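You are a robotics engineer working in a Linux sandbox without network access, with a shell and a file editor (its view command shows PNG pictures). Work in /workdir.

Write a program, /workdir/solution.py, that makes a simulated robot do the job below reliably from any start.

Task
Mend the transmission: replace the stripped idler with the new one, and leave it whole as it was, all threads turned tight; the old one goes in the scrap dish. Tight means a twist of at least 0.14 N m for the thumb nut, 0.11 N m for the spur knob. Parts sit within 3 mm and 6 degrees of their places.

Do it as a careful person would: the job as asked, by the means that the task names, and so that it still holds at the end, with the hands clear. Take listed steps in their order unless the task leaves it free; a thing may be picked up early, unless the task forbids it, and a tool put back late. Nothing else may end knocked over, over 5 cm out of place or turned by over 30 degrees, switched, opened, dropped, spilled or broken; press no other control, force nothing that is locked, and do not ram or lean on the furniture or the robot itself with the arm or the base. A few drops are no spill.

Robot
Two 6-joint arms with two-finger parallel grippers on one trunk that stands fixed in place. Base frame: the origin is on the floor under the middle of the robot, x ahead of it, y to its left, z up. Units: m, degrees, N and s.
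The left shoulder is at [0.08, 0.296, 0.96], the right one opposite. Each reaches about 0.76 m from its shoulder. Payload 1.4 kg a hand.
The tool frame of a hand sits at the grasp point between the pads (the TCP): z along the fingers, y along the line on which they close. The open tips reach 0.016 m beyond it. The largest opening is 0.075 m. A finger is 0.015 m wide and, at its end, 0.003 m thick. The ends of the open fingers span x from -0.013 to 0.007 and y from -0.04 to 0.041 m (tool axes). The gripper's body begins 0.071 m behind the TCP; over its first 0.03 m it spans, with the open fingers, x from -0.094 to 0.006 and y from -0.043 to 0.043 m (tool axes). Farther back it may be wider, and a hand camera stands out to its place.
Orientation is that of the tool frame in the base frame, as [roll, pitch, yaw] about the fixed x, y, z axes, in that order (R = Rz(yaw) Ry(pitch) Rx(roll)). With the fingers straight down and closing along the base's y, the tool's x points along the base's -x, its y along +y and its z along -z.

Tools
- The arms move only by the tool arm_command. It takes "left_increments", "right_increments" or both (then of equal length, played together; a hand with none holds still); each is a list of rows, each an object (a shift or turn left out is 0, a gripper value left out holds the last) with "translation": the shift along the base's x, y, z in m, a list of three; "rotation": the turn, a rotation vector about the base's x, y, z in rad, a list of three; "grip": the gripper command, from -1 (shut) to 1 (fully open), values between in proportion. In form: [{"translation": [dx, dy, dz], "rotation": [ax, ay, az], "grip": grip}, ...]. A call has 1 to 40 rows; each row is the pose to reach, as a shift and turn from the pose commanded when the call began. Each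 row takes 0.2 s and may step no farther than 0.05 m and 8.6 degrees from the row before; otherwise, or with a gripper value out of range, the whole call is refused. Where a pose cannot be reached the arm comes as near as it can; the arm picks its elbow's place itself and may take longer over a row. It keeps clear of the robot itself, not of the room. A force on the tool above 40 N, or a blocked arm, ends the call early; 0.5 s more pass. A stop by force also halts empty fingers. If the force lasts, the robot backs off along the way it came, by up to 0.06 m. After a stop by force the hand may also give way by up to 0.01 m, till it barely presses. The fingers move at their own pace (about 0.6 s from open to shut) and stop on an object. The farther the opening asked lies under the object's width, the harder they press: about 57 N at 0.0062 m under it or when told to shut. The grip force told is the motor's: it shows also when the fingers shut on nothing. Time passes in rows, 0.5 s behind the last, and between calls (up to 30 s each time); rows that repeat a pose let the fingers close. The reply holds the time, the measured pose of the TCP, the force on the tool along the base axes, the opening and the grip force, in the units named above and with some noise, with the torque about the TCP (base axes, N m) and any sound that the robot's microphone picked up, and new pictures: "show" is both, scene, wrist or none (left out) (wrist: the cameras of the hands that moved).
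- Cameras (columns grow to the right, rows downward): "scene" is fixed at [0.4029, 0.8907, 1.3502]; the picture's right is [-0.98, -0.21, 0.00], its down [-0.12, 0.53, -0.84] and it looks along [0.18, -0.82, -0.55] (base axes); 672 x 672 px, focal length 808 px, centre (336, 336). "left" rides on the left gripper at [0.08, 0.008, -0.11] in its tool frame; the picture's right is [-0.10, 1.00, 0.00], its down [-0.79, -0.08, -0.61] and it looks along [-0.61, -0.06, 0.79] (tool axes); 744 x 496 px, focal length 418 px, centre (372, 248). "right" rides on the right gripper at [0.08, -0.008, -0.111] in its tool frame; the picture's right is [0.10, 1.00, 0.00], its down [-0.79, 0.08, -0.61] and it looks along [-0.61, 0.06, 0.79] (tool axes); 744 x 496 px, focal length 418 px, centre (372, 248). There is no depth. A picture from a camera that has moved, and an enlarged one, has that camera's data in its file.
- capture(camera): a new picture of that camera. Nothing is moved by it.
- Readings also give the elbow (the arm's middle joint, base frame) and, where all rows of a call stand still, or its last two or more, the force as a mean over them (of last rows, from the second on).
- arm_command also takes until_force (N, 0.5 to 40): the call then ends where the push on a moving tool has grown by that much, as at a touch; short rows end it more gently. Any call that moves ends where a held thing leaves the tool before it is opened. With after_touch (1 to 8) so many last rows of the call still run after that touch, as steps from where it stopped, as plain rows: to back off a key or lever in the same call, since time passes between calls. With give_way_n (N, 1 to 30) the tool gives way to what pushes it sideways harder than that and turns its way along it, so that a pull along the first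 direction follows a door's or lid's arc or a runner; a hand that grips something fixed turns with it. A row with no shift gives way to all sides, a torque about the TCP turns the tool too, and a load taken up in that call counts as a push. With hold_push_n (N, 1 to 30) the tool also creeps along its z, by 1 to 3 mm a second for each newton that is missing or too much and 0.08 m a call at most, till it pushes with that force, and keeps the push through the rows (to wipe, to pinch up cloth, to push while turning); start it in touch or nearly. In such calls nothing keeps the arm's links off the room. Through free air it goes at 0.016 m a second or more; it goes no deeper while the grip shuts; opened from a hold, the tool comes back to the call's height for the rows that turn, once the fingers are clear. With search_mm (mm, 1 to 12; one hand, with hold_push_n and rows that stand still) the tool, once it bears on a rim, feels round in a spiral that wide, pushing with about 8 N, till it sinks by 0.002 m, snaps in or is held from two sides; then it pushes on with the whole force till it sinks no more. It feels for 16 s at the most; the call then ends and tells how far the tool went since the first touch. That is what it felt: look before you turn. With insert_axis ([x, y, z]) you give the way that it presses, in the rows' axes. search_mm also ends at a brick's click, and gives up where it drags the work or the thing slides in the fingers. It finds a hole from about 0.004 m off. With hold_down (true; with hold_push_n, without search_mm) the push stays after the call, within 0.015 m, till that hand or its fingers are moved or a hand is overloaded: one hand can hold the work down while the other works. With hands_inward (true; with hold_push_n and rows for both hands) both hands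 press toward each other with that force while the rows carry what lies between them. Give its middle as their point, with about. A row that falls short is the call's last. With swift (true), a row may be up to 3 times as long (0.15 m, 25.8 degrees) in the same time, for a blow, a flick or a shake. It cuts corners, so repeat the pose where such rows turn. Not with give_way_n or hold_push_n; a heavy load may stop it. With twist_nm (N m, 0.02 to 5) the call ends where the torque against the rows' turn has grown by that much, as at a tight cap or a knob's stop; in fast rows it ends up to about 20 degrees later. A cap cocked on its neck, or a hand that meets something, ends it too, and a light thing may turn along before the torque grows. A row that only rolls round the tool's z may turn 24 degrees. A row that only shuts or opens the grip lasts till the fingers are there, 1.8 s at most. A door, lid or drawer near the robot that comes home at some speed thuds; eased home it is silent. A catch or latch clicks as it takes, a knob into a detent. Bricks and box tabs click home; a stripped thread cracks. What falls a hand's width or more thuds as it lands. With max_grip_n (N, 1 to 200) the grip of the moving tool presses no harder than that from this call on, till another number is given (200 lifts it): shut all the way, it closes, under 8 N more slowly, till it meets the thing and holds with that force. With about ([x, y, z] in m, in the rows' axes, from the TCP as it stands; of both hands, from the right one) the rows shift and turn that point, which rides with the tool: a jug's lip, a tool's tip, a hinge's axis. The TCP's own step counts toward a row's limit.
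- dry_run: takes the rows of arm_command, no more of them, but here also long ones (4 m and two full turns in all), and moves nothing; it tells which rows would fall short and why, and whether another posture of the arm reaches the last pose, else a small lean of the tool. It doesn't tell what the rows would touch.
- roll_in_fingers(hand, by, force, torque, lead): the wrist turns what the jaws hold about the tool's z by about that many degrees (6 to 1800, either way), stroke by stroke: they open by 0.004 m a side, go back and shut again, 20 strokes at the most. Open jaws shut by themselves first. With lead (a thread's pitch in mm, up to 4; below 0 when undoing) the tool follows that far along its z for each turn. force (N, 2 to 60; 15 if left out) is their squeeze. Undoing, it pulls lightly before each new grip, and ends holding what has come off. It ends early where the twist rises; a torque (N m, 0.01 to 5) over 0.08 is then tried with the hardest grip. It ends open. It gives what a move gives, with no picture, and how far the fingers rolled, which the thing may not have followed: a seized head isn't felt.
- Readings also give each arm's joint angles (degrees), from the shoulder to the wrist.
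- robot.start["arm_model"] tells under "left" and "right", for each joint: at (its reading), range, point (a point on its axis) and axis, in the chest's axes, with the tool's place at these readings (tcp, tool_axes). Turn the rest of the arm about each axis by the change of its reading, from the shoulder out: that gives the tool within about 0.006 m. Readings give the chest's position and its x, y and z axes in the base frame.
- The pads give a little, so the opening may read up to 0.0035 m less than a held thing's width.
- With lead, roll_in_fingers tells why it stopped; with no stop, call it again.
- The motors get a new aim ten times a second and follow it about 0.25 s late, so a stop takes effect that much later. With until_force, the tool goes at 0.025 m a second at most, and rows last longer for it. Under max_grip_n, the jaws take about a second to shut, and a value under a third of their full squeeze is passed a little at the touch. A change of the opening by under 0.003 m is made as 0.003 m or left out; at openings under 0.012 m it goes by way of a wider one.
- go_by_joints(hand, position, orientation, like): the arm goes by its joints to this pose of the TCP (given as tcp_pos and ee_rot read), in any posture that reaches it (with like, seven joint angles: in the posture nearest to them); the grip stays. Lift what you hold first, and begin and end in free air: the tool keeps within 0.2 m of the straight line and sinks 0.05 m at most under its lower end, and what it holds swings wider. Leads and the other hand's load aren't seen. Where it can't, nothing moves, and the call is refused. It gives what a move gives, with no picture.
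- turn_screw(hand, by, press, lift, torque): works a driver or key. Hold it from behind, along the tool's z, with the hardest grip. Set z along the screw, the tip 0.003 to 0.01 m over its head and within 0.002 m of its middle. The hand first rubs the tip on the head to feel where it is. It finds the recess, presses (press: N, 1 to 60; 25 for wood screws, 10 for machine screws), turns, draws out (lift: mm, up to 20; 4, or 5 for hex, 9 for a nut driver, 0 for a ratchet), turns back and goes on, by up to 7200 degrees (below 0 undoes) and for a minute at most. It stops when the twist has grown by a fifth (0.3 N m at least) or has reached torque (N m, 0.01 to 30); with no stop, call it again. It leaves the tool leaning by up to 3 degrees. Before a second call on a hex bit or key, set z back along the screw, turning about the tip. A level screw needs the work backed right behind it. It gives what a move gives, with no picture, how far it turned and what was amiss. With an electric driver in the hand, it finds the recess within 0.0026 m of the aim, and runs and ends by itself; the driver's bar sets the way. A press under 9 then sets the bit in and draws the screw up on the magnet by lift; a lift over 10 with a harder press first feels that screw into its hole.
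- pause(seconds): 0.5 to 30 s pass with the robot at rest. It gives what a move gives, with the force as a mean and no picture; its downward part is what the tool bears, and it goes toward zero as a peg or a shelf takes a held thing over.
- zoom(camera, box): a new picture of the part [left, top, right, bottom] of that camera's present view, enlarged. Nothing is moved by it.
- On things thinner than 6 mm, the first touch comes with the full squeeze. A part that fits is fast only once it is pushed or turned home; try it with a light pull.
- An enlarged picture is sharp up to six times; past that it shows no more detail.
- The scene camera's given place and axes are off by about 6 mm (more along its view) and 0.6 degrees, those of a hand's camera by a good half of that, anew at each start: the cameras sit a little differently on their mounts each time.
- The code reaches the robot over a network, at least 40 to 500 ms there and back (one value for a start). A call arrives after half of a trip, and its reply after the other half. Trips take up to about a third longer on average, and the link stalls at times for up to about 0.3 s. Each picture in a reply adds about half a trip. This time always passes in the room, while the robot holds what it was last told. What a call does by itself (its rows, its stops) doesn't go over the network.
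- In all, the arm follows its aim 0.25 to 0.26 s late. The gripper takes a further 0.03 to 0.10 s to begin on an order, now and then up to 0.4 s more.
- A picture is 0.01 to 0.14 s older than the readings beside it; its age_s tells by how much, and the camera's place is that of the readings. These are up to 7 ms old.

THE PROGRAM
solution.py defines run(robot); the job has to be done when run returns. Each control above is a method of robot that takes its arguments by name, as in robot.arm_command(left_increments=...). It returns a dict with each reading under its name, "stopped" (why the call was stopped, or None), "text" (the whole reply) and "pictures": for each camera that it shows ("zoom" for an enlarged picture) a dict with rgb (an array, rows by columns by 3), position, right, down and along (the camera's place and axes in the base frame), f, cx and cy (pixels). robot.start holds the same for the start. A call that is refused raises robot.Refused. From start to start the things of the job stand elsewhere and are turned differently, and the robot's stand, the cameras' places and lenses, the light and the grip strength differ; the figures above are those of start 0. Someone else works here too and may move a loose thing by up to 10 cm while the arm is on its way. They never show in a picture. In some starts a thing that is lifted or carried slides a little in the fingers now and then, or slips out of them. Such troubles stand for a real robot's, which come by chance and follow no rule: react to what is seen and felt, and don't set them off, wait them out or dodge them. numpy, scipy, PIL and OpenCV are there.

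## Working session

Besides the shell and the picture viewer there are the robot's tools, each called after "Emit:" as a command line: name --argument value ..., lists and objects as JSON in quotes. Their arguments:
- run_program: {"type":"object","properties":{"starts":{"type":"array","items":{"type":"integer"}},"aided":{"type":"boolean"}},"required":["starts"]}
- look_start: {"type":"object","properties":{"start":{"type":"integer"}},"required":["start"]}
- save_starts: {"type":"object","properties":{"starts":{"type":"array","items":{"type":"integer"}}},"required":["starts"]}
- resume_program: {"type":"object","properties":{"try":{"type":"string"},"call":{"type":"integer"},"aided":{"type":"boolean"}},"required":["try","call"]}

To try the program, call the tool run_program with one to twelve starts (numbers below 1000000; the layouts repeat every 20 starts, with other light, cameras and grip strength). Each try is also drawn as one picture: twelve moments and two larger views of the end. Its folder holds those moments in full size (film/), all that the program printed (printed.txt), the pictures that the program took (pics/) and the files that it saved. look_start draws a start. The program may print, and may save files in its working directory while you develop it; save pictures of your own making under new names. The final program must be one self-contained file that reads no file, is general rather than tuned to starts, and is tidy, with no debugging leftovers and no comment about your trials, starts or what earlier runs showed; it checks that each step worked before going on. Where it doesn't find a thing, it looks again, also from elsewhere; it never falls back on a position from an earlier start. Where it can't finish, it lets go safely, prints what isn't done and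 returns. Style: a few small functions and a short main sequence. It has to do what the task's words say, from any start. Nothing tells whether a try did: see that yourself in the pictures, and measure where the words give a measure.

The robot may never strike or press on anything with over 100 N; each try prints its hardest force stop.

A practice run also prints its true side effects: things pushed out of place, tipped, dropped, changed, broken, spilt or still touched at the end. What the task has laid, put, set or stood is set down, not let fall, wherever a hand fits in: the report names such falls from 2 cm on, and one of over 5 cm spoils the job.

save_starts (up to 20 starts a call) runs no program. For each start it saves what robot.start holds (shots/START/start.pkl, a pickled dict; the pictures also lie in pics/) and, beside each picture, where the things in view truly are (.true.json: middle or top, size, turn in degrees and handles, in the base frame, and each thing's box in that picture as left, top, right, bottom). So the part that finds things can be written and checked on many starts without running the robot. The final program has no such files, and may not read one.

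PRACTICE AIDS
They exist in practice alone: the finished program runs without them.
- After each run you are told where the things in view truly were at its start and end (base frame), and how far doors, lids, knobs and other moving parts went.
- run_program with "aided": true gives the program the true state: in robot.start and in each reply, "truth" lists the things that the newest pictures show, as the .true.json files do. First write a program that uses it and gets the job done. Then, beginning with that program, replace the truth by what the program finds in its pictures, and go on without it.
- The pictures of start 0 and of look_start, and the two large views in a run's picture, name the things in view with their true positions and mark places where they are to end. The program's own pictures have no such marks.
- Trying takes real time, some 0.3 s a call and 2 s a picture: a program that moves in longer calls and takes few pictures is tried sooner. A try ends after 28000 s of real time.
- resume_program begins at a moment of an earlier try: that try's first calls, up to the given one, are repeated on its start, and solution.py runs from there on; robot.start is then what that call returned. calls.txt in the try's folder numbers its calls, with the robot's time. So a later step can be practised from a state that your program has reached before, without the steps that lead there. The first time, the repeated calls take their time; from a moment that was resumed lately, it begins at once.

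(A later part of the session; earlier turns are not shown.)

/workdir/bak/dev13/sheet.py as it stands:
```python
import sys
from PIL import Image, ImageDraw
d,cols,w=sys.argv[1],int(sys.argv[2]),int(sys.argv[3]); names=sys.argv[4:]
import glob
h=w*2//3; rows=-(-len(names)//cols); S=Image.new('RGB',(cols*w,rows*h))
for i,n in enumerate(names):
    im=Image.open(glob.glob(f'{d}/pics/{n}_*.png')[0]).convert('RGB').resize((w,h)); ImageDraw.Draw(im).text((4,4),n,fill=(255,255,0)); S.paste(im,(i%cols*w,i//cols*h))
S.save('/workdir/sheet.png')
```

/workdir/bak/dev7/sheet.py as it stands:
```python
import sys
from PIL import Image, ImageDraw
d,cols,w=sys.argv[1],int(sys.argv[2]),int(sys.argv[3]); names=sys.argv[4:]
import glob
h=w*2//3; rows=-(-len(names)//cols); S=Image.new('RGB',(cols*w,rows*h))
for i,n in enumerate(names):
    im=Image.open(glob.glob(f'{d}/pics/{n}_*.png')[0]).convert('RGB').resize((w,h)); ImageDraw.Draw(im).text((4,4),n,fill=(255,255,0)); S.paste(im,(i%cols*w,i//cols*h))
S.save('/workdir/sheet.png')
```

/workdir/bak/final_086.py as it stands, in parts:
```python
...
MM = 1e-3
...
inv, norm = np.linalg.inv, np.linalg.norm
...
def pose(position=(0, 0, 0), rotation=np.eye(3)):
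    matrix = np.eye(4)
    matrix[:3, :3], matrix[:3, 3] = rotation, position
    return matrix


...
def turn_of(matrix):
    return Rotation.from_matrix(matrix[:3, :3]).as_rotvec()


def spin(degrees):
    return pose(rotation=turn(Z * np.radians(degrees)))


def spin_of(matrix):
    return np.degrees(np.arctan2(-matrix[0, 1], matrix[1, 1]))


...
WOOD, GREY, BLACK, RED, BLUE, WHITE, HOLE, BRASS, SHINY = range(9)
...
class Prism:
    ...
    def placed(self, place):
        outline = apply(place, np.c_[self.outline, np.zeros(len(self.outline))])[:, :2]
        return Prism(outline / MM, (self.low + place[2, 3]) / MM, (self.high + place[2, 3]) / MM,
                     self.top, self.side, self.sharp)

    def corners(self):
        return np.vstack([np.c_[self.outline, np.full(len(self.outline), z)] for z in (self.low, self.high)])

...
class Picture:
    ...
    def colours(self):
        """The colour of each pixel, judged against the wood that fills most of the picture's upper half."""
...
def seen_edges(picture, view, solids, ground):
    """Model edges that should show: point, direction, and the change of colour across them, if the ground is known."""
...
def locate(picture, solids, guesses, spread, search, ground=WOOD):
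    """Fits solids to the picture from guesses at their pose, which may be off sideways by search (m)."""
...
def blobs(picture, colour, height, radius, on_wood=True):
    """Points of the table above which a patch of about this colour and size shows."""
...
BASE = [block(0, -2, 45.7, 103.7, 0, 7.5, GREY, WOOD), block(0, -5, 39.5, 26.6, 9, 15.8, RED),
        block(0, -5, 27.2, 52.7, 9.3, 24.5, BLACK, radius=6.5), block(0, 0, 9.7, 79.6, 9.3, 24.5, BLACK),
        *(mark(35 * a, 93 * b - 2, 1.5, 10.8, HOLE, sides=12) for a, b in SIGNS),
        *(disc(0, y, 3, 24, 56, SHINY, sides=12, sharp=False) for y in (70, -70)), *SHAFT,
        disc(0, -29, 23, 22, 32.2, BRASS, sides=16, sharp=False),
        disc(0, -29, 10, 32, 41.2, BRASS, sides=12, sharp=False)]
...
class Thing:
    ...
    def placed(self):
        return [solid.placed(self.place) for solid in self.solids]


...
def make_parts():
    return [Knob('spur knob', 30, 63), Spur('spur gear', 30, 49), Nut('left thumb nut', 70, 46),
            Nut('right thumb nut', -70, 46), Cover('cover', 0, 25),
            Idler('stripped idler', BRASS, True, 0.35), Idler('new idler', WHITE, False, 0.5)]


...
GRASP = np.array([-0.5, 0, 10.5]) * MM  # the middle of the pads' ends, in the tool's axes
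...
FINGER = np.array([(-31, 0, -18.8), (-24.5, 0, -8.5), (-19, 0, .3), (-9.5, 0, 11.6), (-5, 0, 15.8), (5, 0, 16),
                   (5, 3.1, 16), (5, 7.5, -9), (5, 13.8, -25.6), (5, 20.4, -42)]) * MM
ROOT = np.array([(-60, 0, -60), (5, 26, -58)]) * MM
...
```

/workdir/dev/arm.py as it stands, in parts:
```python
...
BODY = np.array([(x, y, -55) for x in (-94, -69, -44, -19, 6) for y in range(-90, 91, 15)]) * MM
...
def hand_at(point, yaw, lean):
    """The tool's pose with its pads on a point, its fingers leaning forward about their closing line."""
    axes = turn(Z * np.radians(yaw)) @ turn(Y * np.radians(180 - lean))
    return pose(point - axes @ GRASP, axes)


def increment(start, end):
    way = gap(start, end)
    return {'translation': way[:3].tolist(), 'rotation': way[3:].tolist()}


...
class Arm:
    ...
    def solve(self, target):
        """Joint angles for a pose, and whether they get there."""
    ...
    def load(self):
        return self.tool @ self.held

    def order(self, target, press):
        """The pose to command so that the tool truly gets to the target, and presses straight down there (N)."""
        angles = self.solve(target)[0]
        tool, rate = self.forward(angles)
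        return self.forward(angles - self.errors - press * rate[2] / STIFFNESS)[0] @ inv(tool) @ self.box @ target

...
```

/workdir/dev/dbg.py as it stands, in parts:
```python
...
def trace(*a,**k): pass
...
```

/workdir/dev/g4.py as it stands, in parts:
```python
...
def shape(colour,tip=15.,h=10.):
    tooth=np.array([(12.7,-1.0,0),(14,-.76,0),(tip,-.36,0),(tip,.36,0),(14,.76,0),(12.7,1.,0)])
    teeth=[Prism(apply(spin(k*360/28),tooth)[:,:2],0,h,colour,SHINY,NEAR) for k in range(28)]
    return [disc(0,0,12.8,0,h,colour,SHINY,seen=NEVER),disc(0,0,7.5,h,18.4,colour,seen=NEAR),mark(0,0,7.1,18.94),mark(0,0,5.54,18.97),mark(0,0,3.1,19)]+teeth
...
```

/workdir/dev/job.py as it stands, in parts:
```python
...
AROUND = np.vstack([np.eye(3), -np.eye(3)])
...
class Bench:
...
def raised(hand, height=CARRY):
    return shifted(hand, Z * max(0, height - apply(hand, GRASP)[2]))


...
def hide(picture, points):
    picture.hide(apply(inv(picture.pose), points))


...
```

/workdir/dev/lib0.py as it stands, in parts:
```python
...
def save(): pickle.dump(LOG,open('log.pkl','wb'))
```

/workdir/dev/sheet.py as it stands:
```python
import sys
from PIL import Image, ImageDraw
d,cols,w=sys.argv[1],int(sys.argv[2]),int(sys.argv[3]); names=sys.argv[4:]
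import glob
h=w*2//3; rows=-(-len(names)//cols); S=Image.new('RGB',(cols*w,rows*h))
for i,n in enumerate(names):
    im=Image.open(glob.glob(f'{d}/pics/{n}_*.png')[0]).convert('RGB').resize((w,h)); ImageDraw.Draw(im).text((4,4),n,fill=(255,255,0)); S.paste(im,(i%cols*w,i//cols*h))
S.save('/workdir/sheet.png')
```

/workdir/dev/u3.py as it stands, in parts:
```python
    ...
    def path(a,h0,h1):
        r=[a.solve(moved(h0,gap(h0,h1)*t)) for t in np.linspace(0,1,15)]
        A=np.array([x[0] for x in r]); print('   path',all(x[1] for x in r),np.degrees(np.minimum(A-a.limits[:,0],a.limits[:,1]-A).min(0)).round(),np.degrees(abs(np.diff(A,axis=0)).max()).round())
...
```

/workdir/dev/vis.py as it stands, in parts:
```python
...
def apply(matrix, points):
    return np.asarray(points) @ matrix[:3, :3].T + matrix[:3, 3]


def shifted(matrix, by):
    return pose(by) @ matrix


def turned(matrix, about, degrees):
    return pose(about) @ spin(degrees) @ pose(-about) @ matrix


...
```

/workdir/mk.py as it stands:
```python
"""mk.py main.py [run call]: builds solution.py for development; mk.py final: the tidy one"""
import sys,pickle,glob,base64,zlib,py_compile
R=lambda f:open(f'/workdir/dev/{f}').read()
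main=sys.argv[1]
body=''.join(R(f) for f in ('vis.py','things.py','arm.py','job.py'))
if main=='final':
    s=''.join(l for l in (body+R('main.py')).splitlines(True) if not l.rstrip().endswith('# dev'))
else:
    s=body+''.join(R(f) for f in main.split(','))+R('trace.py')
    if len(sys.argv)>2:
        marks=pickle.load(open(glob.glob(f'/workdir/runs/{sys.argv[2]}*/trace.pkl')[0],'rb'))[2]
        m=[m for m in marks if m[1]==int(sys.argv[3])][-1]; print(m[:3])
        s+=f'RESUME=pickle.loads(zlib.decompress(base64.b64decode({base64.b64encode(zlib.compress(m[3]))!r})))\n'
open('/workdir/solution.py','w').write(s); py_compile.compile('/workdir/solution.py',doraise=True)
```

```bash
cd /workdir; cmp solution.py bak/final_086.py && echo same; ls runs/087_start207/film; ls runs/087_start207/pics | grep png | tr '\n' ' ' | sed 's/.png//g'; echo; tail -5 runs/087_start207/calls.txt; python3 - <<'E'
from PIL import Image
import glob
fs=sorted(glob.glob('/workdir/runs/087_start207/film/*.png'))[4:]+sorted(glob.glob('/workdir/runs/087_start196/film/*.png'))[9:11]
S=Image.new('RGB',(5*320,2*320))
for i,f in enumerate(fs): S.paste(Image.open(f).convert('RGB').crop((120,0,520,400)).resize((320,320)),(i%5*320,i//5*320))
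S.save('/workdir/sheet.png'); print(fs)
E
```

```text
same
00_0s.png
01_36s.png
02_91s.png
03_143s.png
04_205s.png
05_322s.png
06_453s.png
07_696s.png
08_817s.png
09_959s.png
10_1189s.png
11_1362s.png
000_left 000_right 000_scene 004_left 006_left 009_left 011_left 014_left 018_right 020_right 022_right 025_right 027_right 028_zoom 030_right 033_right 037_left 038_zoom 117_zoom 118_left 130_left 131_zoom 144_zoom 145_left 157_left 158_zoom 227_zoom 228_left 239_left 242_left 243_zoom 308_zoom 309_left 320_left 321_zoom 329_zoom 330_left 342_left 344_left 345_zoom 362_zoom 364_zoom 365_left 377_zoom 379_zoom 387_left 388_zoom 391_left 400_left 404_left 405_zoom 408_zoom 414_left 416_left 417_zoom 419_zoom 421_left 439_left 440_zoom 442_zoom 453_left 454_zoom 456_left 458_left 460_left 462_left 464_left 468_left 469_zoom 471_left 472_zoom 542_left 543_zoom 545_zoom 552_left 553_zoom 555_left 564_left 566_left 568_left 570_left 574_left 575_zoom 577_left 578_zoom 646_left 647_zoom 649_zoom 651_left 653_left 655_left 657_left 659_left 661_left 662_zoom 
712 1358.2 s arm_command
713 1358.4 s dry_run
714 1359.2 s arm_command
715 1360.1 s go_by_joints
716 1362.3 s arm_command
['/workdir/runs/087_start207/film/04_205s.png', '/workdir/runs/087_start207/film/05_322s.png', '/workdir/runs/087_start207/film/06_453s.png', '/workdir/runs/087_start207/film/07_696s.png', '/workdir/runs/087_start207/film/08_817s.png', '/workdir/runs/087_start207/film/09_959s.png', '/workdir/runs/087_start207/film/10_1189s.png', '/workdir/runs/087_start207/film/11_1362s.png', '/workdir/runs/087_start196/film/09_1106s.png', '/workdir/runs/087_start196/film/10_1369s.png']
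```

View /workdir/sheet.png

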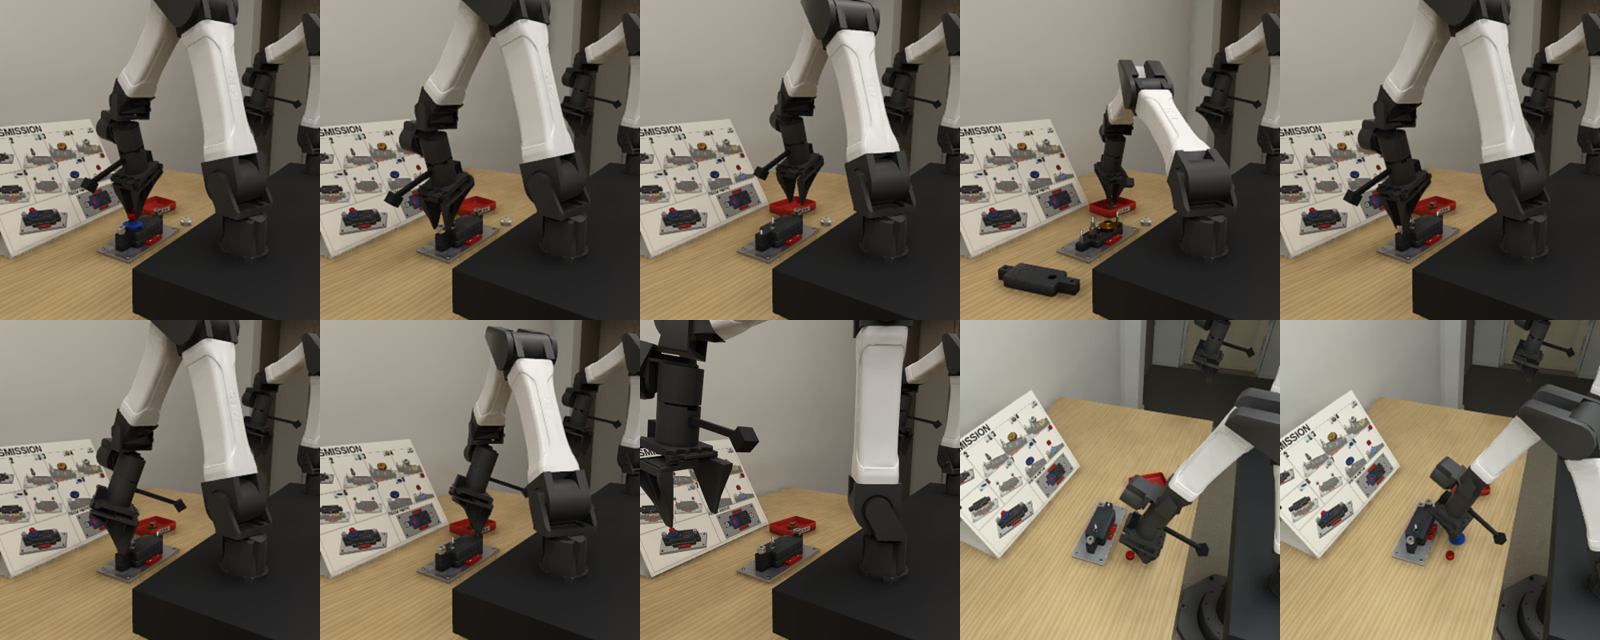

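```bash
cd /workdir && ls runs/087_start196/pics | grep png | tr '\n' ' ' | sed 's/.png//g' | cut -c300-1100; echo; python3 dev/sheet.py runs/087_start207 4 400 145 228 309 545 647 649 651 653 655 659 661 662; grep -n "dry_run" runs/087_start207/calls.txt | head -60 | tr '\n' ';' | cut -c1-900
```

```text
zoom 375_left 387_left 389_left 390_zoom 391_zoom 392_zoom 404_zoom 405_left 417_zoom 419_zoom 432_left 433_zoom 438_left 450_left 454_left 455_zoom 457_zoom 464_left 466_left 467_zoom 470_left 490_left 491_zoom 493_zoom 507_left 508_zoom 510_left 513_left 515_left 517_left 519_left 521_left 525_left 526_zoom 528_left 529_zoom 613_left 614_zoom 616_zoom 624_left 625_zoom 627_left 633_left 635_left 637_left 639_left 641_left 643_left 647_left 648_zoom 650_left 651_zoom 717_left 718_zoom 720_zoom 738_left 739_zoom 741_left 753_left 757_left 758_zoom 760_zoom 769_left 770_zoom 772_left 776_left 778_left 780_left 782_left 786_left 787_zoom 789_left 790_zoom 858_left 859_zoom 

604:604 1300.1 s dry_run;605:605 1300.3 s dry_run;606:606 1300.5 s dry_run;607:607 1300.7 s dry_run;608:608 1300.9 s dry_run;609:609 1301.1 s dry_run;610:610 1301.3 s dry_run;611:611 1301.5 s dry_run;612:612 1301.7 s dry_run;613:613 1301.8 s dry_run;614:614 1302.0 s dry_run;615:615 1302.2 s dry_run;617:617 1306.2 s dry_run;620:620 1308.2 s dry_run;621:621 1308.4 s dry_run;622:622 1308.6 s dry_run;623:623 1308.8 s dry_run;624:624 1309.0 s dry_run;625:625 1309.2 s dry_run;626:626 1309.3 s dry_run;627:627 1309.5 s dry_run;628:628 1309.8 s dry_run;629:629 1309.9 s dry_run;630:630 1310.1 s dry_run;631:631 1310.3 s dry_run;633:633 1314.4 s dry_run;636:636 1316.5 s dry_run;637:637 1316.8 s dry_run;638:638 1316.9 s dry_run;639:639 1317.1 s dry_run;640:640 1317.3 s dry_run;641:641 1317.5 s dry_run;642:642 1317.7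 s dry_run;643:643 1318.0 s dry_run;644:644 1318.2 s dry_run;645:645 1318.4 s dry_run;
```

View /workdir/sheet.png

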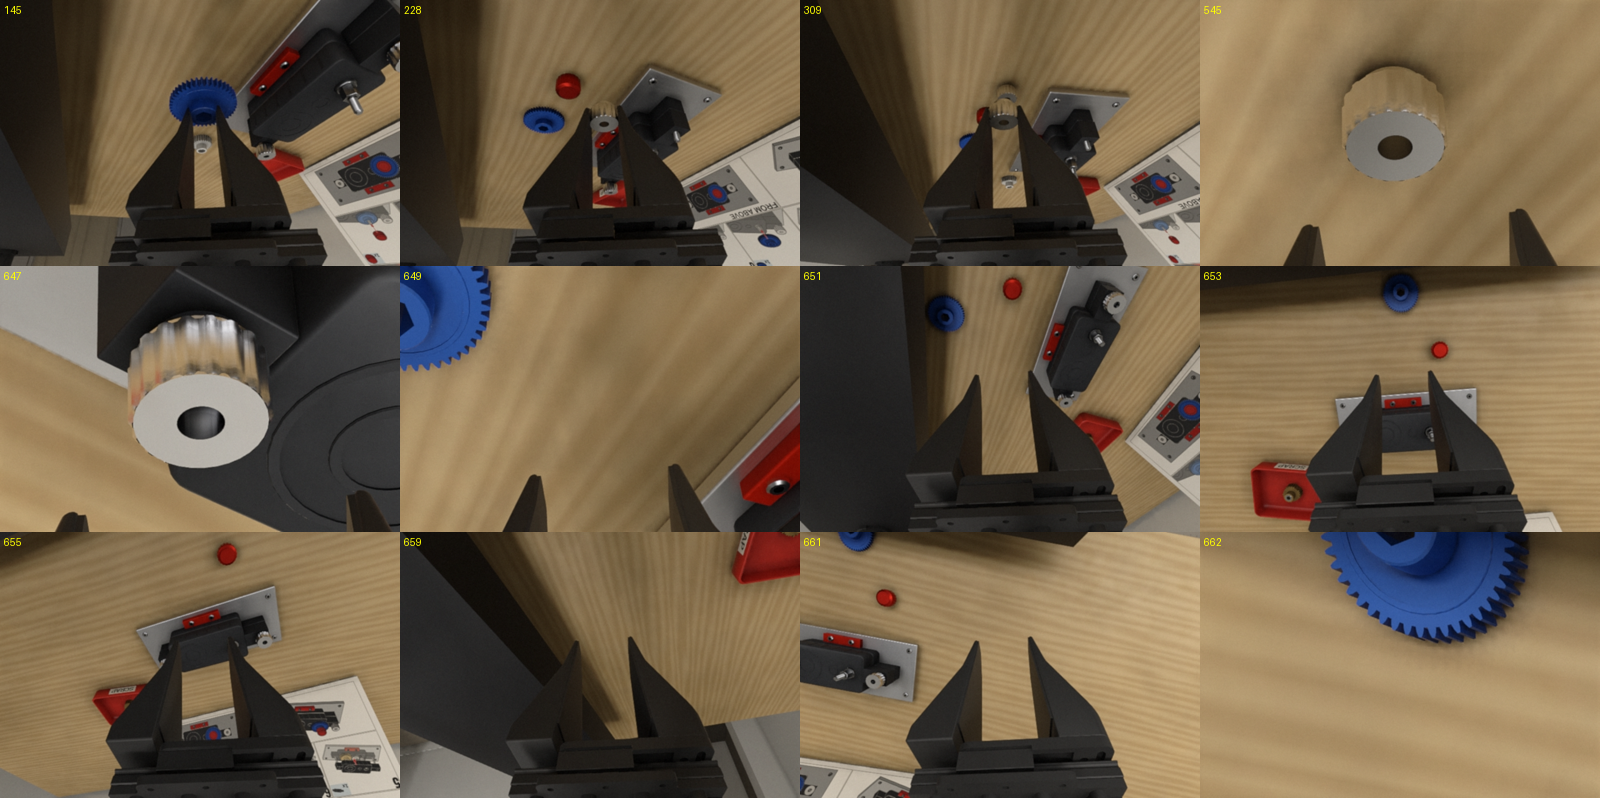

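```bash
cd /workdir && python3 dev/sheet.py runs/087_start196 3 400 405 417 419 && python3 mk.py main.py && python3 - <<'E'
import pickle,glob,numpy as np
s=pickle.load(open(sorted(glob.glob('/workdir/shots/*/start.pkl'))[0],'rb'))
print(np.array(s['arm_model']['left']['range']).tolist())
E
```

```text
[[-148.0, 173.0], [-88.0, 118.0], [0.0, 0.0], [2.0, 175.0], [-88.0, 88.0], [2.0, 178.0], [-118.0, 118.0]]
```

View /workdir/sheet.png

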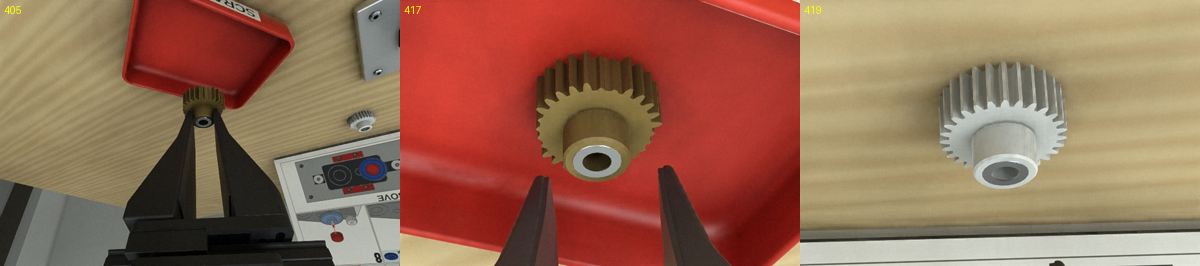

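Emit:
run_program --starts '[207,200]' --aided true

```text
start 207: the program ran to its end; ended at 1616 s after 776 calls; force stops 1, the hardest at 40 N; side effects: none; picture: runs/088_start207/film.png
truly, at the start (base frame, m): idler middle [0.324, -0.003, 0.749], turned 34.0 degrees; transmission cover middle [0.36, 0.152, 0.775], turned -90.0 degrees; spur gear middle [0.36, 0.182, 0.796], turned -90.0 degrees; thumb nut middle [0.36, 0.222, 0.793], turned -90.0 degrees; thumb nut middle [0.36, 0.082, 0.793], turned -90.0 degrees; spur knob middle [0.36, 0.182, 0.81], turned -90.0 degrees; gear scrap top [0.462, -0.045, 0.744], turned -99.0 degrees; scrap dish middle [0.462, -0.045, 0.752], turned -99.0 degrees; leaflet middle [0.639, 0.171, 0.873], turned -87.0 degrees
truly, at the end (base frame, m): transmission cover middle [0.36, 0.152, 0.775], turned -90.0 degrees; spur gear middle [0.359, 0.182, 0.796], turned -88.0 degrees; thumb nut middle [0.36, 0.222, 0.793], turned -51.0 degrees; thumb nut middle [0.36, 0.082, 0.793], turned 80.0 degrees; spur knob middle [0.36, 0.182, 0.81], turned -126.0 degrees; stripped idler middle [0.464, -0.049, 0.753], turned -34.0 degrees; gear scrap top [0.462, -0.045, 0.744], turned -99.0 degrees
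[101] MISHAP the left arm stopped in row 2 (left hand): the force on the tool passed its limit at 40

start 200: the program ran to its end; ended at 1952 s after 957 calls; force stops 0; side effects: none; picture: runs/088_start200/film.png
truly, at the start (base frame, m): idler middle [0.559, 0.036, 0.749], turned 127.0 degrees; transmission cover middle [0.56, 0.202, 0.775], turned -90.0 degrees; spur gear middle [0.56, 0.232, 0.796], turned -90.0 degrees; thumb nut middle [0.56, 0.272, 0.793], turned -90.0 degrees; thumb nut middle [0.56, 0.132, 0.793], turned -90.0 degrees; spur knob middle [0.56, 0.232, 0.81], turned -90.0 degrees; gear scrap top [0.528, -0.086, 0.744], turned -138.0 degrees; scrap dish middle [0.528, -0.086, 0.752], turned -138.0 degrees
truly, at the end (base frame, m): transmission cover middle [0.56, 0.201, 0.775], turned -91.0 degrees; spur gear middle [0.56, 0.231, 0.796], turned -88.0 degrees; thumb nut middle [0.56, 0.272, 0.793], turned -65.0 degrees; thumb nut middle [0.56, 0.132, 0.793], turned -64.0 degrees; spur knob middle [0.56, 0.232, 0.81], turned -152.0 degrees; stripped idler middle [0.533, -0.085, 0.753], turned -48.0 degrees; gear scrap top [0.529, -0.086, 0.744], turned -138.0 degrees
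```

```bash
cd /workdir && grep -n -B6 -A3 "STOPPED stopped in row 2 (left hand): the force" runs/088_start207/log.txt | cut -c1-200; grep -n "==" runs/088_start207/log.txt | tr '\n' ' '; echo; grep -n "==" runs/088_start200/log.txt | tr '\n' ' '; echo
cat > dev/x27.py <<'E'


def run(robot):
    bench = Bench(robot)
    spur = bench.parts[1]
    for arm in bench.arms:
        for x, y in ((0.178, 0.157), (0.165, 0.157), (0.178, -0.05), (0.178, 0.3)):
            print('POINT', arm.side, x, y)
            for lean in (-40, -30, -15, 0, 15, 30, 45):
                line = ''
                for yaw in range(-180, 180, 15):
                    hand = hand_at(np.array([x, y, 0]) + spur.grasp, yaw, lean)
                    if not arm.solve(hand)[1] or (hand @ arm.lens)[0, 3] < 0.12 or apply(hand, BODY)[:, 0].min() < 0.1:
                        line += ' '
                        continue
                    ahead = shifted(raised(hand), 0.1 * X)
                    rows = [increment(arm.command, arm.order(t, 0)) for t in (turned(ahead, ahead[:3, 3], -yaw / 2), ahead, shifted(hand, 0.06 * X), hand)]
                    try:
                        text = robot.dry_run(**{arm.side + '_increments': rows})['text']
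                    except Exception as e:
                        text = 'fall short refused ' + str(e)
                    line += '.' if 'fall short' in text else 'O'
                    TEXTS.append((arm.side, x, y, lean, yaw, text))
                print(f'{lean:4d} |{line}|')
    pickle.dump(TEXTS, open('texts.pkl', 'wb'))
TEXTS = []
E
python3 mk.py main.py,x27.py
```

```text
45-[91] pull 15.5 | l t215 pads [ 8.9 29.5 92.9] lag [ 8.6 -0.6  8.2] 0.3 F [ 0.5 -0.1 -2. ] Tz 0.01 w 22.4 sq 53.9
46-[93] == holding spur knob
47-[95] #18 n2 f1720 share 0.72 d [-0.8  0.8  0.3] [ 0.1 -0.6  0. ]
48-[95] in hand spur knob [-0.4  1.1 -0.6  0.2 -0.5  0. ] err [0.7 1.1 0.3] yaw 168.0 tilt 2
49-[96] #19 n32 f418 share 0.90 d [-0.1  2.4  0.6] [-0.2 -0.1  0.3]
50-[96] park spur knob [-105.   50.    0.] -60.0 57.9
51:[101] STOPPED stopped in row 2 (left hand): the force on the tool passed its limit at 40 N (the readings are from after the stop); the commanded pose is now the measured one
52-Trouble: the left arm stopped in row 2 (left hand): the force on the tool passed its limit at 40 N (the readings are from after the stop); the commanded pose is now the measured one
53-[101] MISHAP the left arm stopped in row 2 (left hand): the force on the tool passed its limit at 40 N (the readings are from after the stop); the commanded pose is now the measured one | l t228 pa
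54-   truth idler [ -36. -155.    9.] 34.0 0; transmission cover [ 0.  0. 35.] -90.0 0; spur gear [ 0. 30. 56.] -90.0 0; thumb nut [ 0. 70. 53.] -90.0 0; thumb nut [  0. -70.  53.] -90.0 0; spur knob 
1:[0] == step 0 3:[3] == step 1 12:[20] == step 2 18:[23] == step 3 23:[27] == step 4 46:[93] == holding spur knob 55:[106] == recovered 56:[106] == holding spur knob 62:[118] == step 5 70:[129] == holding spur gear 77:[141] == step 6 101:[201] == holding left thumb nut 107:[213] == step 7 130:[271] == holding right thumb nut 136:[282] == step 8 143:[292] == holding cover 149:[305] == step 9 158:[327] == holding stripped idler 166:[343] == step 10 171:[353] == holding new idler 175:[365] == over new idler 192:[382] == step 11 197:[389] == holding cover 204:[400] == over cover 219:[416] == step 12 224:[423] == holding left thumb nut 229:[431] == over left thumb nut 289:[518] == step 13 302:[530] == holding right thumb nut 307:[537] == over right thumb nut 373:[625] == step 14 379:[643] == holding spur gear 385:[652] == over spur gear 403:[669] == step 15 408:[678] == holding spur knob 414:[687] == over spur knob 
1:[0] == step 0 5:[11] == step 1 13:[26] == step 2 19:[29] == step 3 23:[31] == step 4 49:[121] == holding spur knob 55:[134] == step 5 63:[147] == holding spur gear 70:[161] == step 6 96:[250] == holding left thumb nut 102:[263] == step 7 128:[354] == holding right thumb nut 134:[367] == step 8 141:[378] == holding cover 147:[390] == step 9 165:[430] == holding stripped idler 173:[445] == step 10 178:[455] == holding new idler 183:[467] == over new idler 194:[478] == step 11 199:[488] == holding cover 207:[504] == over cover 219:[516] == step 12 224:[524] == holding left thumb nut 229:[529] == over left thumb nut 295:[642] == step 13 300:[653] == holding right thumb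 nut 305:[660] == over right thumb nut 369:[775] == step 14 375:[785] == holding spur gear 381:[791] == over spur gear 393:[803] == step 15 398:[816] == holding spur knob 404:[828] == over spur knob 
```

Emit:
run_program --starts '[207]' --aided true

```text
start 207: the program ran to its end; ended at 34 s after 176 calls; force stops 0; side effects: none; picture: runs/089_start207/film.png
truly, at the start (base frame, m): idler middle [0.324, -0.003, 0.749], turned 34.0 degrees; transmission cover middle [0.36, 0.152, 0.775], turned -90.0 degrees; spur gear middle [0.36, 0.182, 0.796], turned -90.0 degrees; thumb nut middle [0.36, 0.222, 0.793], turned -90.0 degrees; thumb nut middle [0.36, 0.082, 0.793], turned -90.0 degrees; spur knob middle [0.36, 0.182, 0.81], turned -90.0 degrees; gear scrap top [0.462, -0.045, 0.744], turned -99.0 degrees; scrap dish middle [0.462, -0.045, 0.752], turned -99.0 degrees; leaflet middle [0.639, 0.171, 0.873], turned -87.0 degrees
truly, at the end (base frame, m): idler middle [0.324, -0.003, 0.749], turned 34.0 degrees; transmission cover middle [0.36, 0.152, 0.775], turned -90.0 degrees; spur gear middle [0.36, 0.182, 0.796], turned -90.0 degrees; thumb nut middle [0.36, 0.222, 0.793], turned -90.0 degrees; thumb nut middle [0.36, 0.082, 0.793], turned -90.0 degrees; spur knob middle [0.36, 0.182, 0.81], turned -90.0 degrees; gear scrap top [0.462, -0.045, 0.744], turned -99.0 degrees; scrap dish middle [0.462, -0.045, 0.752], turned -99.0 degrees; leaflet middle [0.639, 0.171, 0.873], turned -87.0 degrees
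```

```bash
cd /workdir && python3 -c "
print('     |'+''.join({-180:'B',-90:'R',0:'0',90:'L'}.get(y,' ') for y in range(-180,180,15)))"; grep -v '^\[' runs/089_start207/log.txt | grep -v '|                        |'; python3 - <<'E'
import pickle,collections,re
T=pickle.load(open('/workdir/runs/089_start207/texts.pkl','rb'))
for t in [t for t in T if t[:3]==('left',0.178,0.157) and 'fall short' in t[5]][::4][:7]: print(t[3:5],t[5][:330].replace('\n',' / '))
E
python3 - <<'E'
import pickle,numpy as np,sys
sys.path.insert(0,'/workdir')
TR,log,marks=pickle.load(open('/workdir/runs/088_start207/trace.pkl','rb'))
for n,name,k,o in log[93:102]:
    if name=='arm_command': print(n,len(k['left_increments']),np.round(k['left_increments'][-1]['translation'],4),o['left_tcp_pos'],o['left_wrist_force'],o['left_joint angles'])
E
```

```text
     |B     R     0     L     
POINT left 0.178 0.157
 -40 |       ....OOOO...      |
 -30 |        ..OOOOO..       |
 -15 |        ...OOO...       |
   0 |         .              |
POINT left 0.165 0.157
 -40 |        ...OOO...       |
 -30 |        ...OOO...       |
 -15 |         ..    .        |
POINT left 0.178 -0.05
 -40 |           ......       |
 -30 |          .......       |
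 -15 |        ........        |
   0 |         .              |
  30 | .                      |
  45 | ...                    |
POINT left 0.178 0.3
 -40 |       ...OOOOO...      |
 -30 |        ..OOOOO..       |
 -15 |        ...OOO...       |
   0 |         .              |
POINT right 0.178 0.157
 -40 |         ...            |
 -30 |         ...            |
 -15 |         .....          |
   0 |               .        |
  15 |.                       |
  30 |.                      .|
  45 |                     ...|
POINT right 0.165 0.157
 -40 |         ...            |
 -30 |         ....           |
 -15 |         .. ..          |
  30 |.                       |
  45 |                      ..|
POINT right 0.178 -0.05
 -40 |       ...OO......      |
 -30 |        ..OOOO...       |
 -15 |        ...OOO...       |
   0 |               .        |
  15 |.                       |
  30 |                       .|
  45 |                     .. |
POINT right 0.178 0.3
 -40 |         .              |
 -30 |         .              |
  45 |                     .  |
(-40, -75) left hand would fall short: row 1, 2, 3, 4 (row 1: joint 4 at its end (1 is at the shoulder); short by 0.01 m and 4.0 degrees; no clear posture reaches the last pose from here)
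(-40, 45) left hand would fall short: row 4 (row 4: the arm would meet the robot's body; short by 0.007 m and 0.0 degrees; no clear posture reaches the last pose from here; it does with the tool turned by [-11.0, 11.0, 0.0] degrees about the base axes)
(-30, -45) left hand would fall short: row 2, 3, 4 (row 2: the arm would meet the other arm; short by 0.001 m and 10.0 degrees; no clear posture reaches the last pose from here; it does with the tool turned by [-18.0, 18.0, 15.0] degrees about the base axes)
(-15, -45) left hand would fall short: row 2, 3, 4 (row 2: the arm would meet the other arm; short by 0.0 m and 3.0 degrees; no clear posture reaches the last pose from here)
(-15, 60) left hand would fall short: row 4 (row 4: the arm would meet the robot's body; short by 0.035 m and 0.0 degrees; no clear posture reaches the last pose from here)
94 16 [-0.1023  0.0252 -0.0364] [0.2539, 0.1979, 0.8187] [-0.2, -1.8, 3.4] [24.9, -7.2, 0.0, 150.8, 18.9, 77.9, -34.1]
97 3 [ 0.0004  0.0006 -0.0475] [0.2525, 0.1982, 0.771] [0.2, 0.0, 2.2] [25.0, 4.7, 0.0, 155.5, 2.7, 77.8, -34.0]
98 2 [ 0.    -0.    -0.004] [0.2521, 0.1985, 0.7671] [-0.3, -1.3, 1.4] [24.9, 5.9, 0.0, 155.8, 1.3, 77.8, -34.0]
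99 2 [ 0.    -0.    -0.004] [0.2532, 0.1983, 0.7633] [-0.5, 0.1, 1.0] [24.8, 7.2, 0.0, 155.8, -0.1, 77.8, -34.1]
100 2 [ 0.    -0.    -0.004] [0.2532, 0.1991, 0.7595] [0.3, 0.3, 0.5] [24.6, 8.3, 0.0, 156.1, -1.4, 77.7, -34.2]
101 2 [ 0.    -0.    -0.004] [0.2541, 0.1991, 0.7582] [-0.2, 0.7, 1.0] [24.6, 8.8, 0.0, 156.0, -1.9, 77.8, -34.2]
```

```bash
cd /workdir && ls runs/087_start200/pics | grep png | tr '\n' ' ' | sed 's/.png//g' | cut -c560-1250; echo; python3 - <<'E'
import json,cv2,numpy as np
ims=[]
for d,n in (('087_start207','000_scene'),('087_start207','651_left'),('087_start207','653_left'),('087_start207','145_left')):
    im=cv2.imread(f'/workdir/runs/{d}/pics/{n}.png'); j=json.load(open(f'/workdir/runs/{d}/pics/{n}.json'))
    if not ims: print(j.keys())
    g=lambda *ks:next(np.array(j[k]) for k in ks if k in j)
    p,R=g('position','pos'),np.c_[g('right'),g('down'),g('along','forward')]
    f=float(g('f','focal_px')); c=np.array([float(g('cx')),float(g('cy'))])
    im=cv2.convertScaleAbs(im,alpha=1.8)
    for x,z,col in ((0.15,0.87,(0,255,0)),(0.15,0.76,(0,255,255)),(0.13,0.87,(255,128,0)),(0.17,0.87,(255,0,255))):
        for y in np.arange(-0.45,0.45,0.01):
            q=(np.array([x,y,z])-p)@R
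            if q[2]>0.02: cv2.circle(im,tuple(int(v) for v in f*q[:2]/q[2]+c),1,col,-1)
    ims.append(cv2.resize(im,(int(im.shape[1]*330/im.shape[0]),330)))
cv2.imwrite('/workdir/sheet.png',np.hstack(ims))
E
```

```text
197_zoom 307_zoom 308_left 321_left 323_left 324_zoom 430_zoom 431_left 443_left 444_zoom 460_zoom 461_left 473_left 475_left 476_zoom 488_zoom 489_left 504_zoom 514_zoom 515_right 527_zoom 531_zoom 541_left 542_zoom 547_left 549_left 558_left 560_left 564_left 565_zoom 567_zoom 579_left 581_left 583_left 584_zoom 586_left 629_left 631_left 633_left 634_zoom 636_left 680_left 682_left 684_left 685_zoom 687_left 732_left 734_left 736_left 738_left 739_zoom 741_left 792_left 794_left 796_left 798_left 799_zoom 801_left 839_left 841_left 842_zoom 844_zoom 853_left 854_zoom 856_left 859_left 861_left 863_left 866_left 870_left 871_zoom 873_left 874_zoom 964_left 965_zoom 967_zoom 976_le

dict_keys(['position', 'right', 'down', 'along', 'f', 'cx', 'cy', 'age_s'])
```

View /workdir/sheet.png

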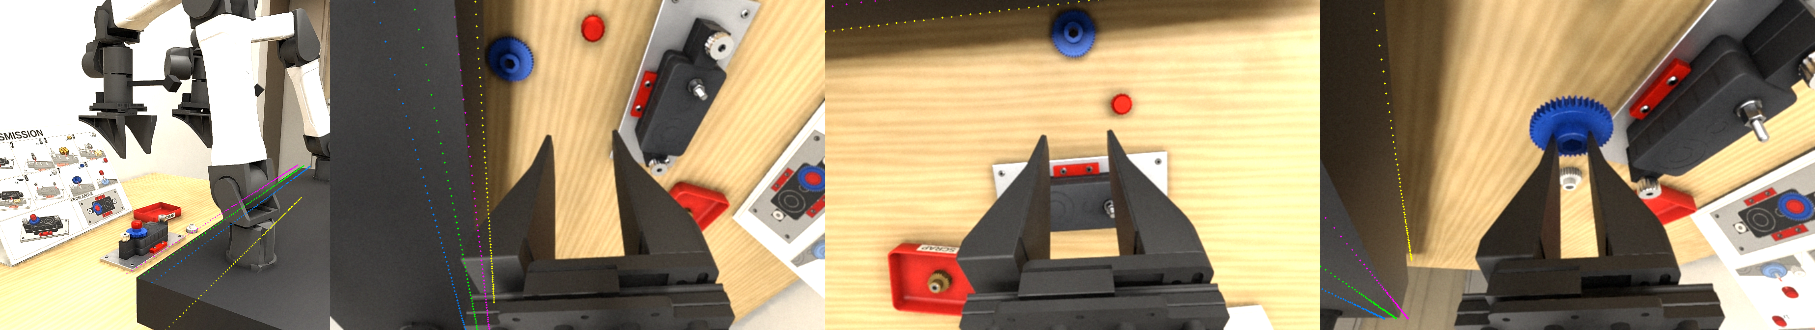

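```bash
cd /workdir && python3 dev/sheet.py runs/087_start200 4 400 583 586 629 636 687 741 799 801 && python3 - <<'E'
import json,cv2,numpy as np,sys
from PIL import Image
exec(open('/workdir/bak/final_086.py').read())
spur=make_parts()[1]
for n in ('651_left','653_left','661_left'):
    j=json.load(open(f'/workdir/runs/087_start207/pics/{n}.json')); j['rgb']=np.array(Image.open(f'/workdir/runs/087_start207/pics/{n}.png').convert('RGB'))
    p=Picture(j); p.pose=pose((-0.36,-0.152,-0.74))@p.pose
    p.free[int(p.free.shape[0]*0.42):,220:520]=0
    c=p.colours()
    print(n,'blue px',(c==BLUE).sum(),'on wood',[np.round(b,3) for b in blobs(p,BLUE,0.01,spur.radius)],'any',[np.round(b,3) for b in blobs(p,BLUE,0.01,spur.radius,False)])
    m=cv2.morphologyEx((c==BLUE).astype(np.uint8),cv2.MORPH_CLOSE,np.ones((5,5)))
    k,l,st,_=cv2.connectedComponentsWithStats(m); i=1+st[1:,4].argmax(); ring=cv2.dilate((l==i).astype(np.uint8),np.ones((5,5)),iterations=3)>m
    print('   ring',np.bincount(c[ring],minlength=9))
    for b in blobs(p,BLUE,0.01,spur.radius,False): print('   share',locate(p,spur.solids,[pose(b)],(6*MM,0.04),0.6*spur.radius)[1])
E
```

```text
651_left blue px 3679 on wood [] any [array([-0.181, -0.001,  0.   ]), array([ 0.247, -0.1  ,  0.   ])]
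   ring [518   0 655   0   0 268   0 366   0]
   share 1.0
   share 0.5588235294117647
653_left blue px 2950 on wood [] any [array([-0.184,  0.   ,  0.   ])]
   ring [330   0 947   0   0 347   0 246   0]
   share 1.0
661_left blue px 1744 on wood [array([-0.172,  0.014,  0.   ])] any [array([-0.172,  0.014,  0.   ])]
   ring [355   0 269   0   0 139   0 101   0]
   share 0.8461538461538461
```

View /workdir/sheet.png

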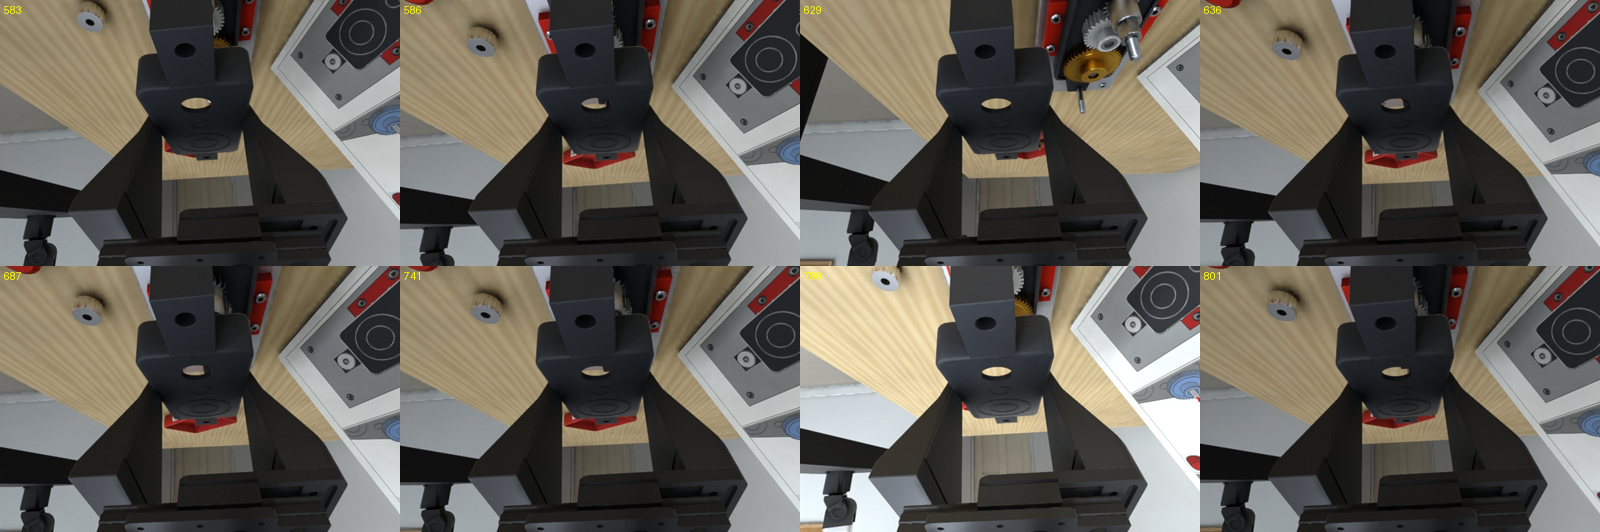

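```bash
cd /workdir && for r in 043 046 054 059 068 073 086 087; do for f in runs/${r}_start*/printed.txt; do s=$(basename $(dirname $f) | sed 's/.*start//'); grep Trouble $f | sed 's/ in row.*(\(left\|right\) hand)//; s/Trouble: //' | cut -c1-52 | sort | uniq -c | sed "s/^ */$r s$s L$((s%20)) x/"; done; done | grep -v "held thing" | awk '$1>="059"'; grep -n "def feel_home" -A28 dev/job.py | grep say; sed -n '/== holding cover/,/== step 12/p' runs/088_start200/log.txt | tail -24 | cut -c1-190
```

```text
059 s156 L16 x1 the left arm fell short
059 s156 L16 x9 the left arm stopped: the force on the tool passed i
068 s170 L10 x6 the cover does not show from close by
073 s172 L12 x1 the fingers missed the right thumb nut
073 s172 L12 x1 the right thumb nut did not sit well in the fingers
073 s172 L12 x6 the right thumb nut does not get tight on its seat
073 s182 L2 x1 the fingers missed the spur gear
086 s188 L8 x1 the cover does not go home
086 s192 L12 x1 the left arm fell short
087 s200 L0 x4 the cover does not go home
087 s207 L7 x7 the spur gear is out of reach
821-        say('  feel', k, stuck, before * 1e3, arm.load[:3, 3] * 1e3, height * 1e3, arm=arm)  # dev
[480] #55 n3 f418 share 0.99 d [-4.2  5.4 -0.4] [0.1 0.7 0.6]
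[480] seen cover [-4.4  5.4 -0.4  0.1  0.7  0.6] err [-5.7  6.3  0.1] yaw 15.0 tilt 0
[487] grip cover | l t953 pads [-79.5 220.1  11.5] lag [-0.6 -1.   0.9] 0.1 F [ 0.8 -0.1  0.3] Tz 0.04 w 54.5 sq 44.7
[488] == holding cover
[490] #56 n19 f418 share 0.91 d [-1.2 -1.3  0.9] [0.  0.  0.1]
[493] swing [-0.8 -0.1 -1.7]
[495] #57 n3 f418 share 0.92 d [-1.2 -0.  -1.3] [ 1.2 -0.7 -0.1]
[495] in hand cover [ 0.4  0.3  0.5  1.1 -1.1 -0.1] err [ 2.   3.9 -1.1] yaw -90.0 tilt 2
[497] #58 n19 f418 share 0.97 d [ 1.4  3.2 -1.4] [0.1 0.1 0.2]
[497] load before [-4.1 -1.  57.9] err [ 1.6  3.8 -0.6] yaw -90.0 tilt 1
[497] load after 97 [-5.4 -4.1 59.3] err [0.4 0.7 0.8] yaw -90.0 tilt 1
[504] == over cover
[505]   feel 0 0 [-0.1 -0.5 52.2] [-0.1 -0.5 52.2] 27.2 | l t973 pads [-0.3 -0.8 63.5] lag [-0.5  0.7 -2.3] -0.1 F [ 1.5 -0.2 -1.8] Tz 0.00 w 54.5 sq 44.5
[506]   feel 1 0 [-1.   1.2 44.3] [-1.   1.2 44.3] 19.3 | l t974 pads [-1.1  0.9 55.6] lag [-1.2  2.1 -2.9] 0.2 F [-11.7   0.2  -0.9] Tz 0.06 w 54.5 sq 44.7
[507]   feel 2 0 [-0.9 -1.3 37.5] [-0.9 -1.3 37.5] 12.5 | l t976 pads [-1.1 -1.6 48.8] lag [-1.7  0.3 -1.8] -0.1 F [ 3.9 -0.4 -0.3] Tz -0.01 w 54.5 sq 44.7
[508]   feel 3 0 [-0.9 -1.  30.1] [-0.9 -1.  30.1] 5.1 | l t977 pads [-1.1 -1.3 41.5] lag [-2.3 -0.1 -2.4] -0.3 F [ 4.1 -0.1 -0.3] Tz 0.03 w 54.5 sq 44.9
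[509]   feel 4 0 [-0.5 -0.8 25.4] [-0.5 -0.8 25.4] 0.4 | l t979 pads [-0.7 -1.1 36.7] lag [-2.3 -0.6  0.2] 0.0 F [2.6 0.3 1. ] Tz -0.09 w 54.5 sq 44.8
[510]   feel 5 0 [-0.2 -2.2 25.6] [-0.2 -2.2 25.6] 0.6 | l t980 pads [-0.5 -2.5 36.9] lag [-2.5 -2.4  5.2] -0.3 F [12.1 -1.8  0.6] Tz -0.17 w 54.5 sq 45.0
[511]   feel 6 1 [-1.   0.3 24.8] [-1.   0.3 24.8] -0.2 | l t983 pads [-1.1 -0.  36.1] lag [-3.3 -1.2  0.2] -0.4 F [ 7.2 -0.9  3.4] Tz -0.10 w 54.5 sq 44.9
[515] #59 n22 f418 share 0.94 d [ 1.1 -0.2  0.3] [-0.2  0.6  0. ]
   truth transmission cover [ 1. -1. 35.] -90.0 0;
[516] #60 n3 f424 share 0.89 d [ 0.1 -1.2  0. ] [ 0.1 -0.2 -0.1]
[516] height cover 0.7 [ 0.2 -1.2  0. ]
[516] == step 12
```

```bash
cd /workdir && cat > dev/v2.py <<'E'
import json,cv2,numpy as np,sys
from PIL import Image
exec(open('/workdir/bak/final_086.py').read())
np.set_printoptions(precision=1,suppress=True)
parts=make_parts(); cover=parts[4]; new=parts[6]; new.place=new.seat
box=BASE+new.placed()
def load(d,n,origin):
    j=json.load(open(f'/workdir/runs/{d}/pics/{n}.json')); j['rgb']=np.array(Image.open(f'/workdir/runs/{d}/pics/{n}.png').convert('RGB'))
    p=Picture(j); p.pose=pose(-np.array(origin))@p.pose; return p
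d,origin=sys.argv[1],eval(sys.argv[2]); ims=[]
for n in sys.argv[3:]:
    p=load(d,n+'_left',origin)
    lens=pose((0.08,0.008,-0.11),Rotation.from_matrix(np.array([[-.1,1,0],[-.79,-.08,-.61],[-.61,-.06,.79]]).T).as_matrix())
    tool=p.pose@inv(lens)
    for side in (-1,1): p.hide(apply(inv(lens),(np.vstack([FINGER,ROOT])+Y*0.0545/2)*(1,side,1)))
    p.hide(apply(inv(lens),BODY))
    g=pose(apply(tool,GRASP)-cover.grasp)@spin(spin_of(tool)+90)
    c,sc=locate(p,cover.solids,[g],(4*MM,0.06),8*MM,GREY); c,sc=locate(p,cover.solids,[c],(2*MM,0.05),3*MM,GREY)
    for s in cover.solids: hide(p,apply(c,[k+a for k in s.corners() for a in AROUND*2.5*MM]))
    b,sb=locate(p,box,[np.eye(4)],(8*MM,0.04),25*MM); b,sb=locate(p,box,[b],(4*MM,0.015),4*MM)
    r=inv(b)@c
    print(n,'cover %.2f box %.2f'%(sc,sb),'edges',len(seen_edges(p,inv(p.pose)@b,box,WOOD)),'cover in box',r[:3,3]*1e3,np.degrees(turn_of(r)))
E
python3 dev/v2.py 087_start200 "(0.56,0.202,0.74)" 586 636 687 741 801; sed -n 525,535p runs/087_start200/calls.txt | tr '\n' ';'; grep -n "def glimpse" -A14 dev/job.py
```

```text
586 cover 0.87 box 0.79 edges 75 cover in box [-1.5 -4.2 63.1] [3.1 0.9 0.2]
636 cover 0.80 box 0.86 edges 86 cover in box [-7.  -7.1 56.7] [2.5 1.4 0.5]
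687 cover 0.79 box 0.82 edges 86 cover in box [-7.6 -6.3 56.8] [2.6 1.7 0.7]
741 cover 0.81 box 0.83 edges 87 cover in box [-7.2 -7.1 57.7] [2.8 1.3 0.5]
801 cover 0.77 box 0.76 edges 81 cover in box [-4.4 -6.9 59.8] [2.7 1.4 0.6]
525 992.7 s arm_command;526 992.9 s capture;527 994.3 s pause;528 994.5 s capture;529 994.8 s zoom;530 996.6 s arm_command;531 996.8 s capture;532 997.9 s arm_command;533 998.8 s arm_command;534 1000.5 s arm_command;535 1002.2 s arm_command;132:def glimpse(bench, arm):
133-    """Has the arm learn from the little of the gearbox that shows past a large part in its hand."""
134-    picture = arm.look()
135-    for solid in arm.part.solids:
136-        hide_held(arm, picture, solid.corners(), 2.5 * MM)
137-    seen, share = locate(picture, bench.gearbox(), [np.eye(4)], (4 * MM, 0.015), 8 * MM)
138-    say('load before', arm.load[:3, 3] * 1e3, err(arm, arm.part, arm.load))  # dev
139-    if share > 0.9:
140-        arm.learn(seen)
141-    say('load after', round(share * 100), arm.load[:3, 3] * 1e3, err(arm, arm.part, arm.load))  # dev
142-
143-
144-def clearance(things):
145-    """How far each point of the grid lies from these things."""
146-    return np.min([np.ones(GRID.shape[:2]), *(norm(GRID - t.place[:3, 3], axis=-1) - t.radius for t in things)], axis=0)
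```

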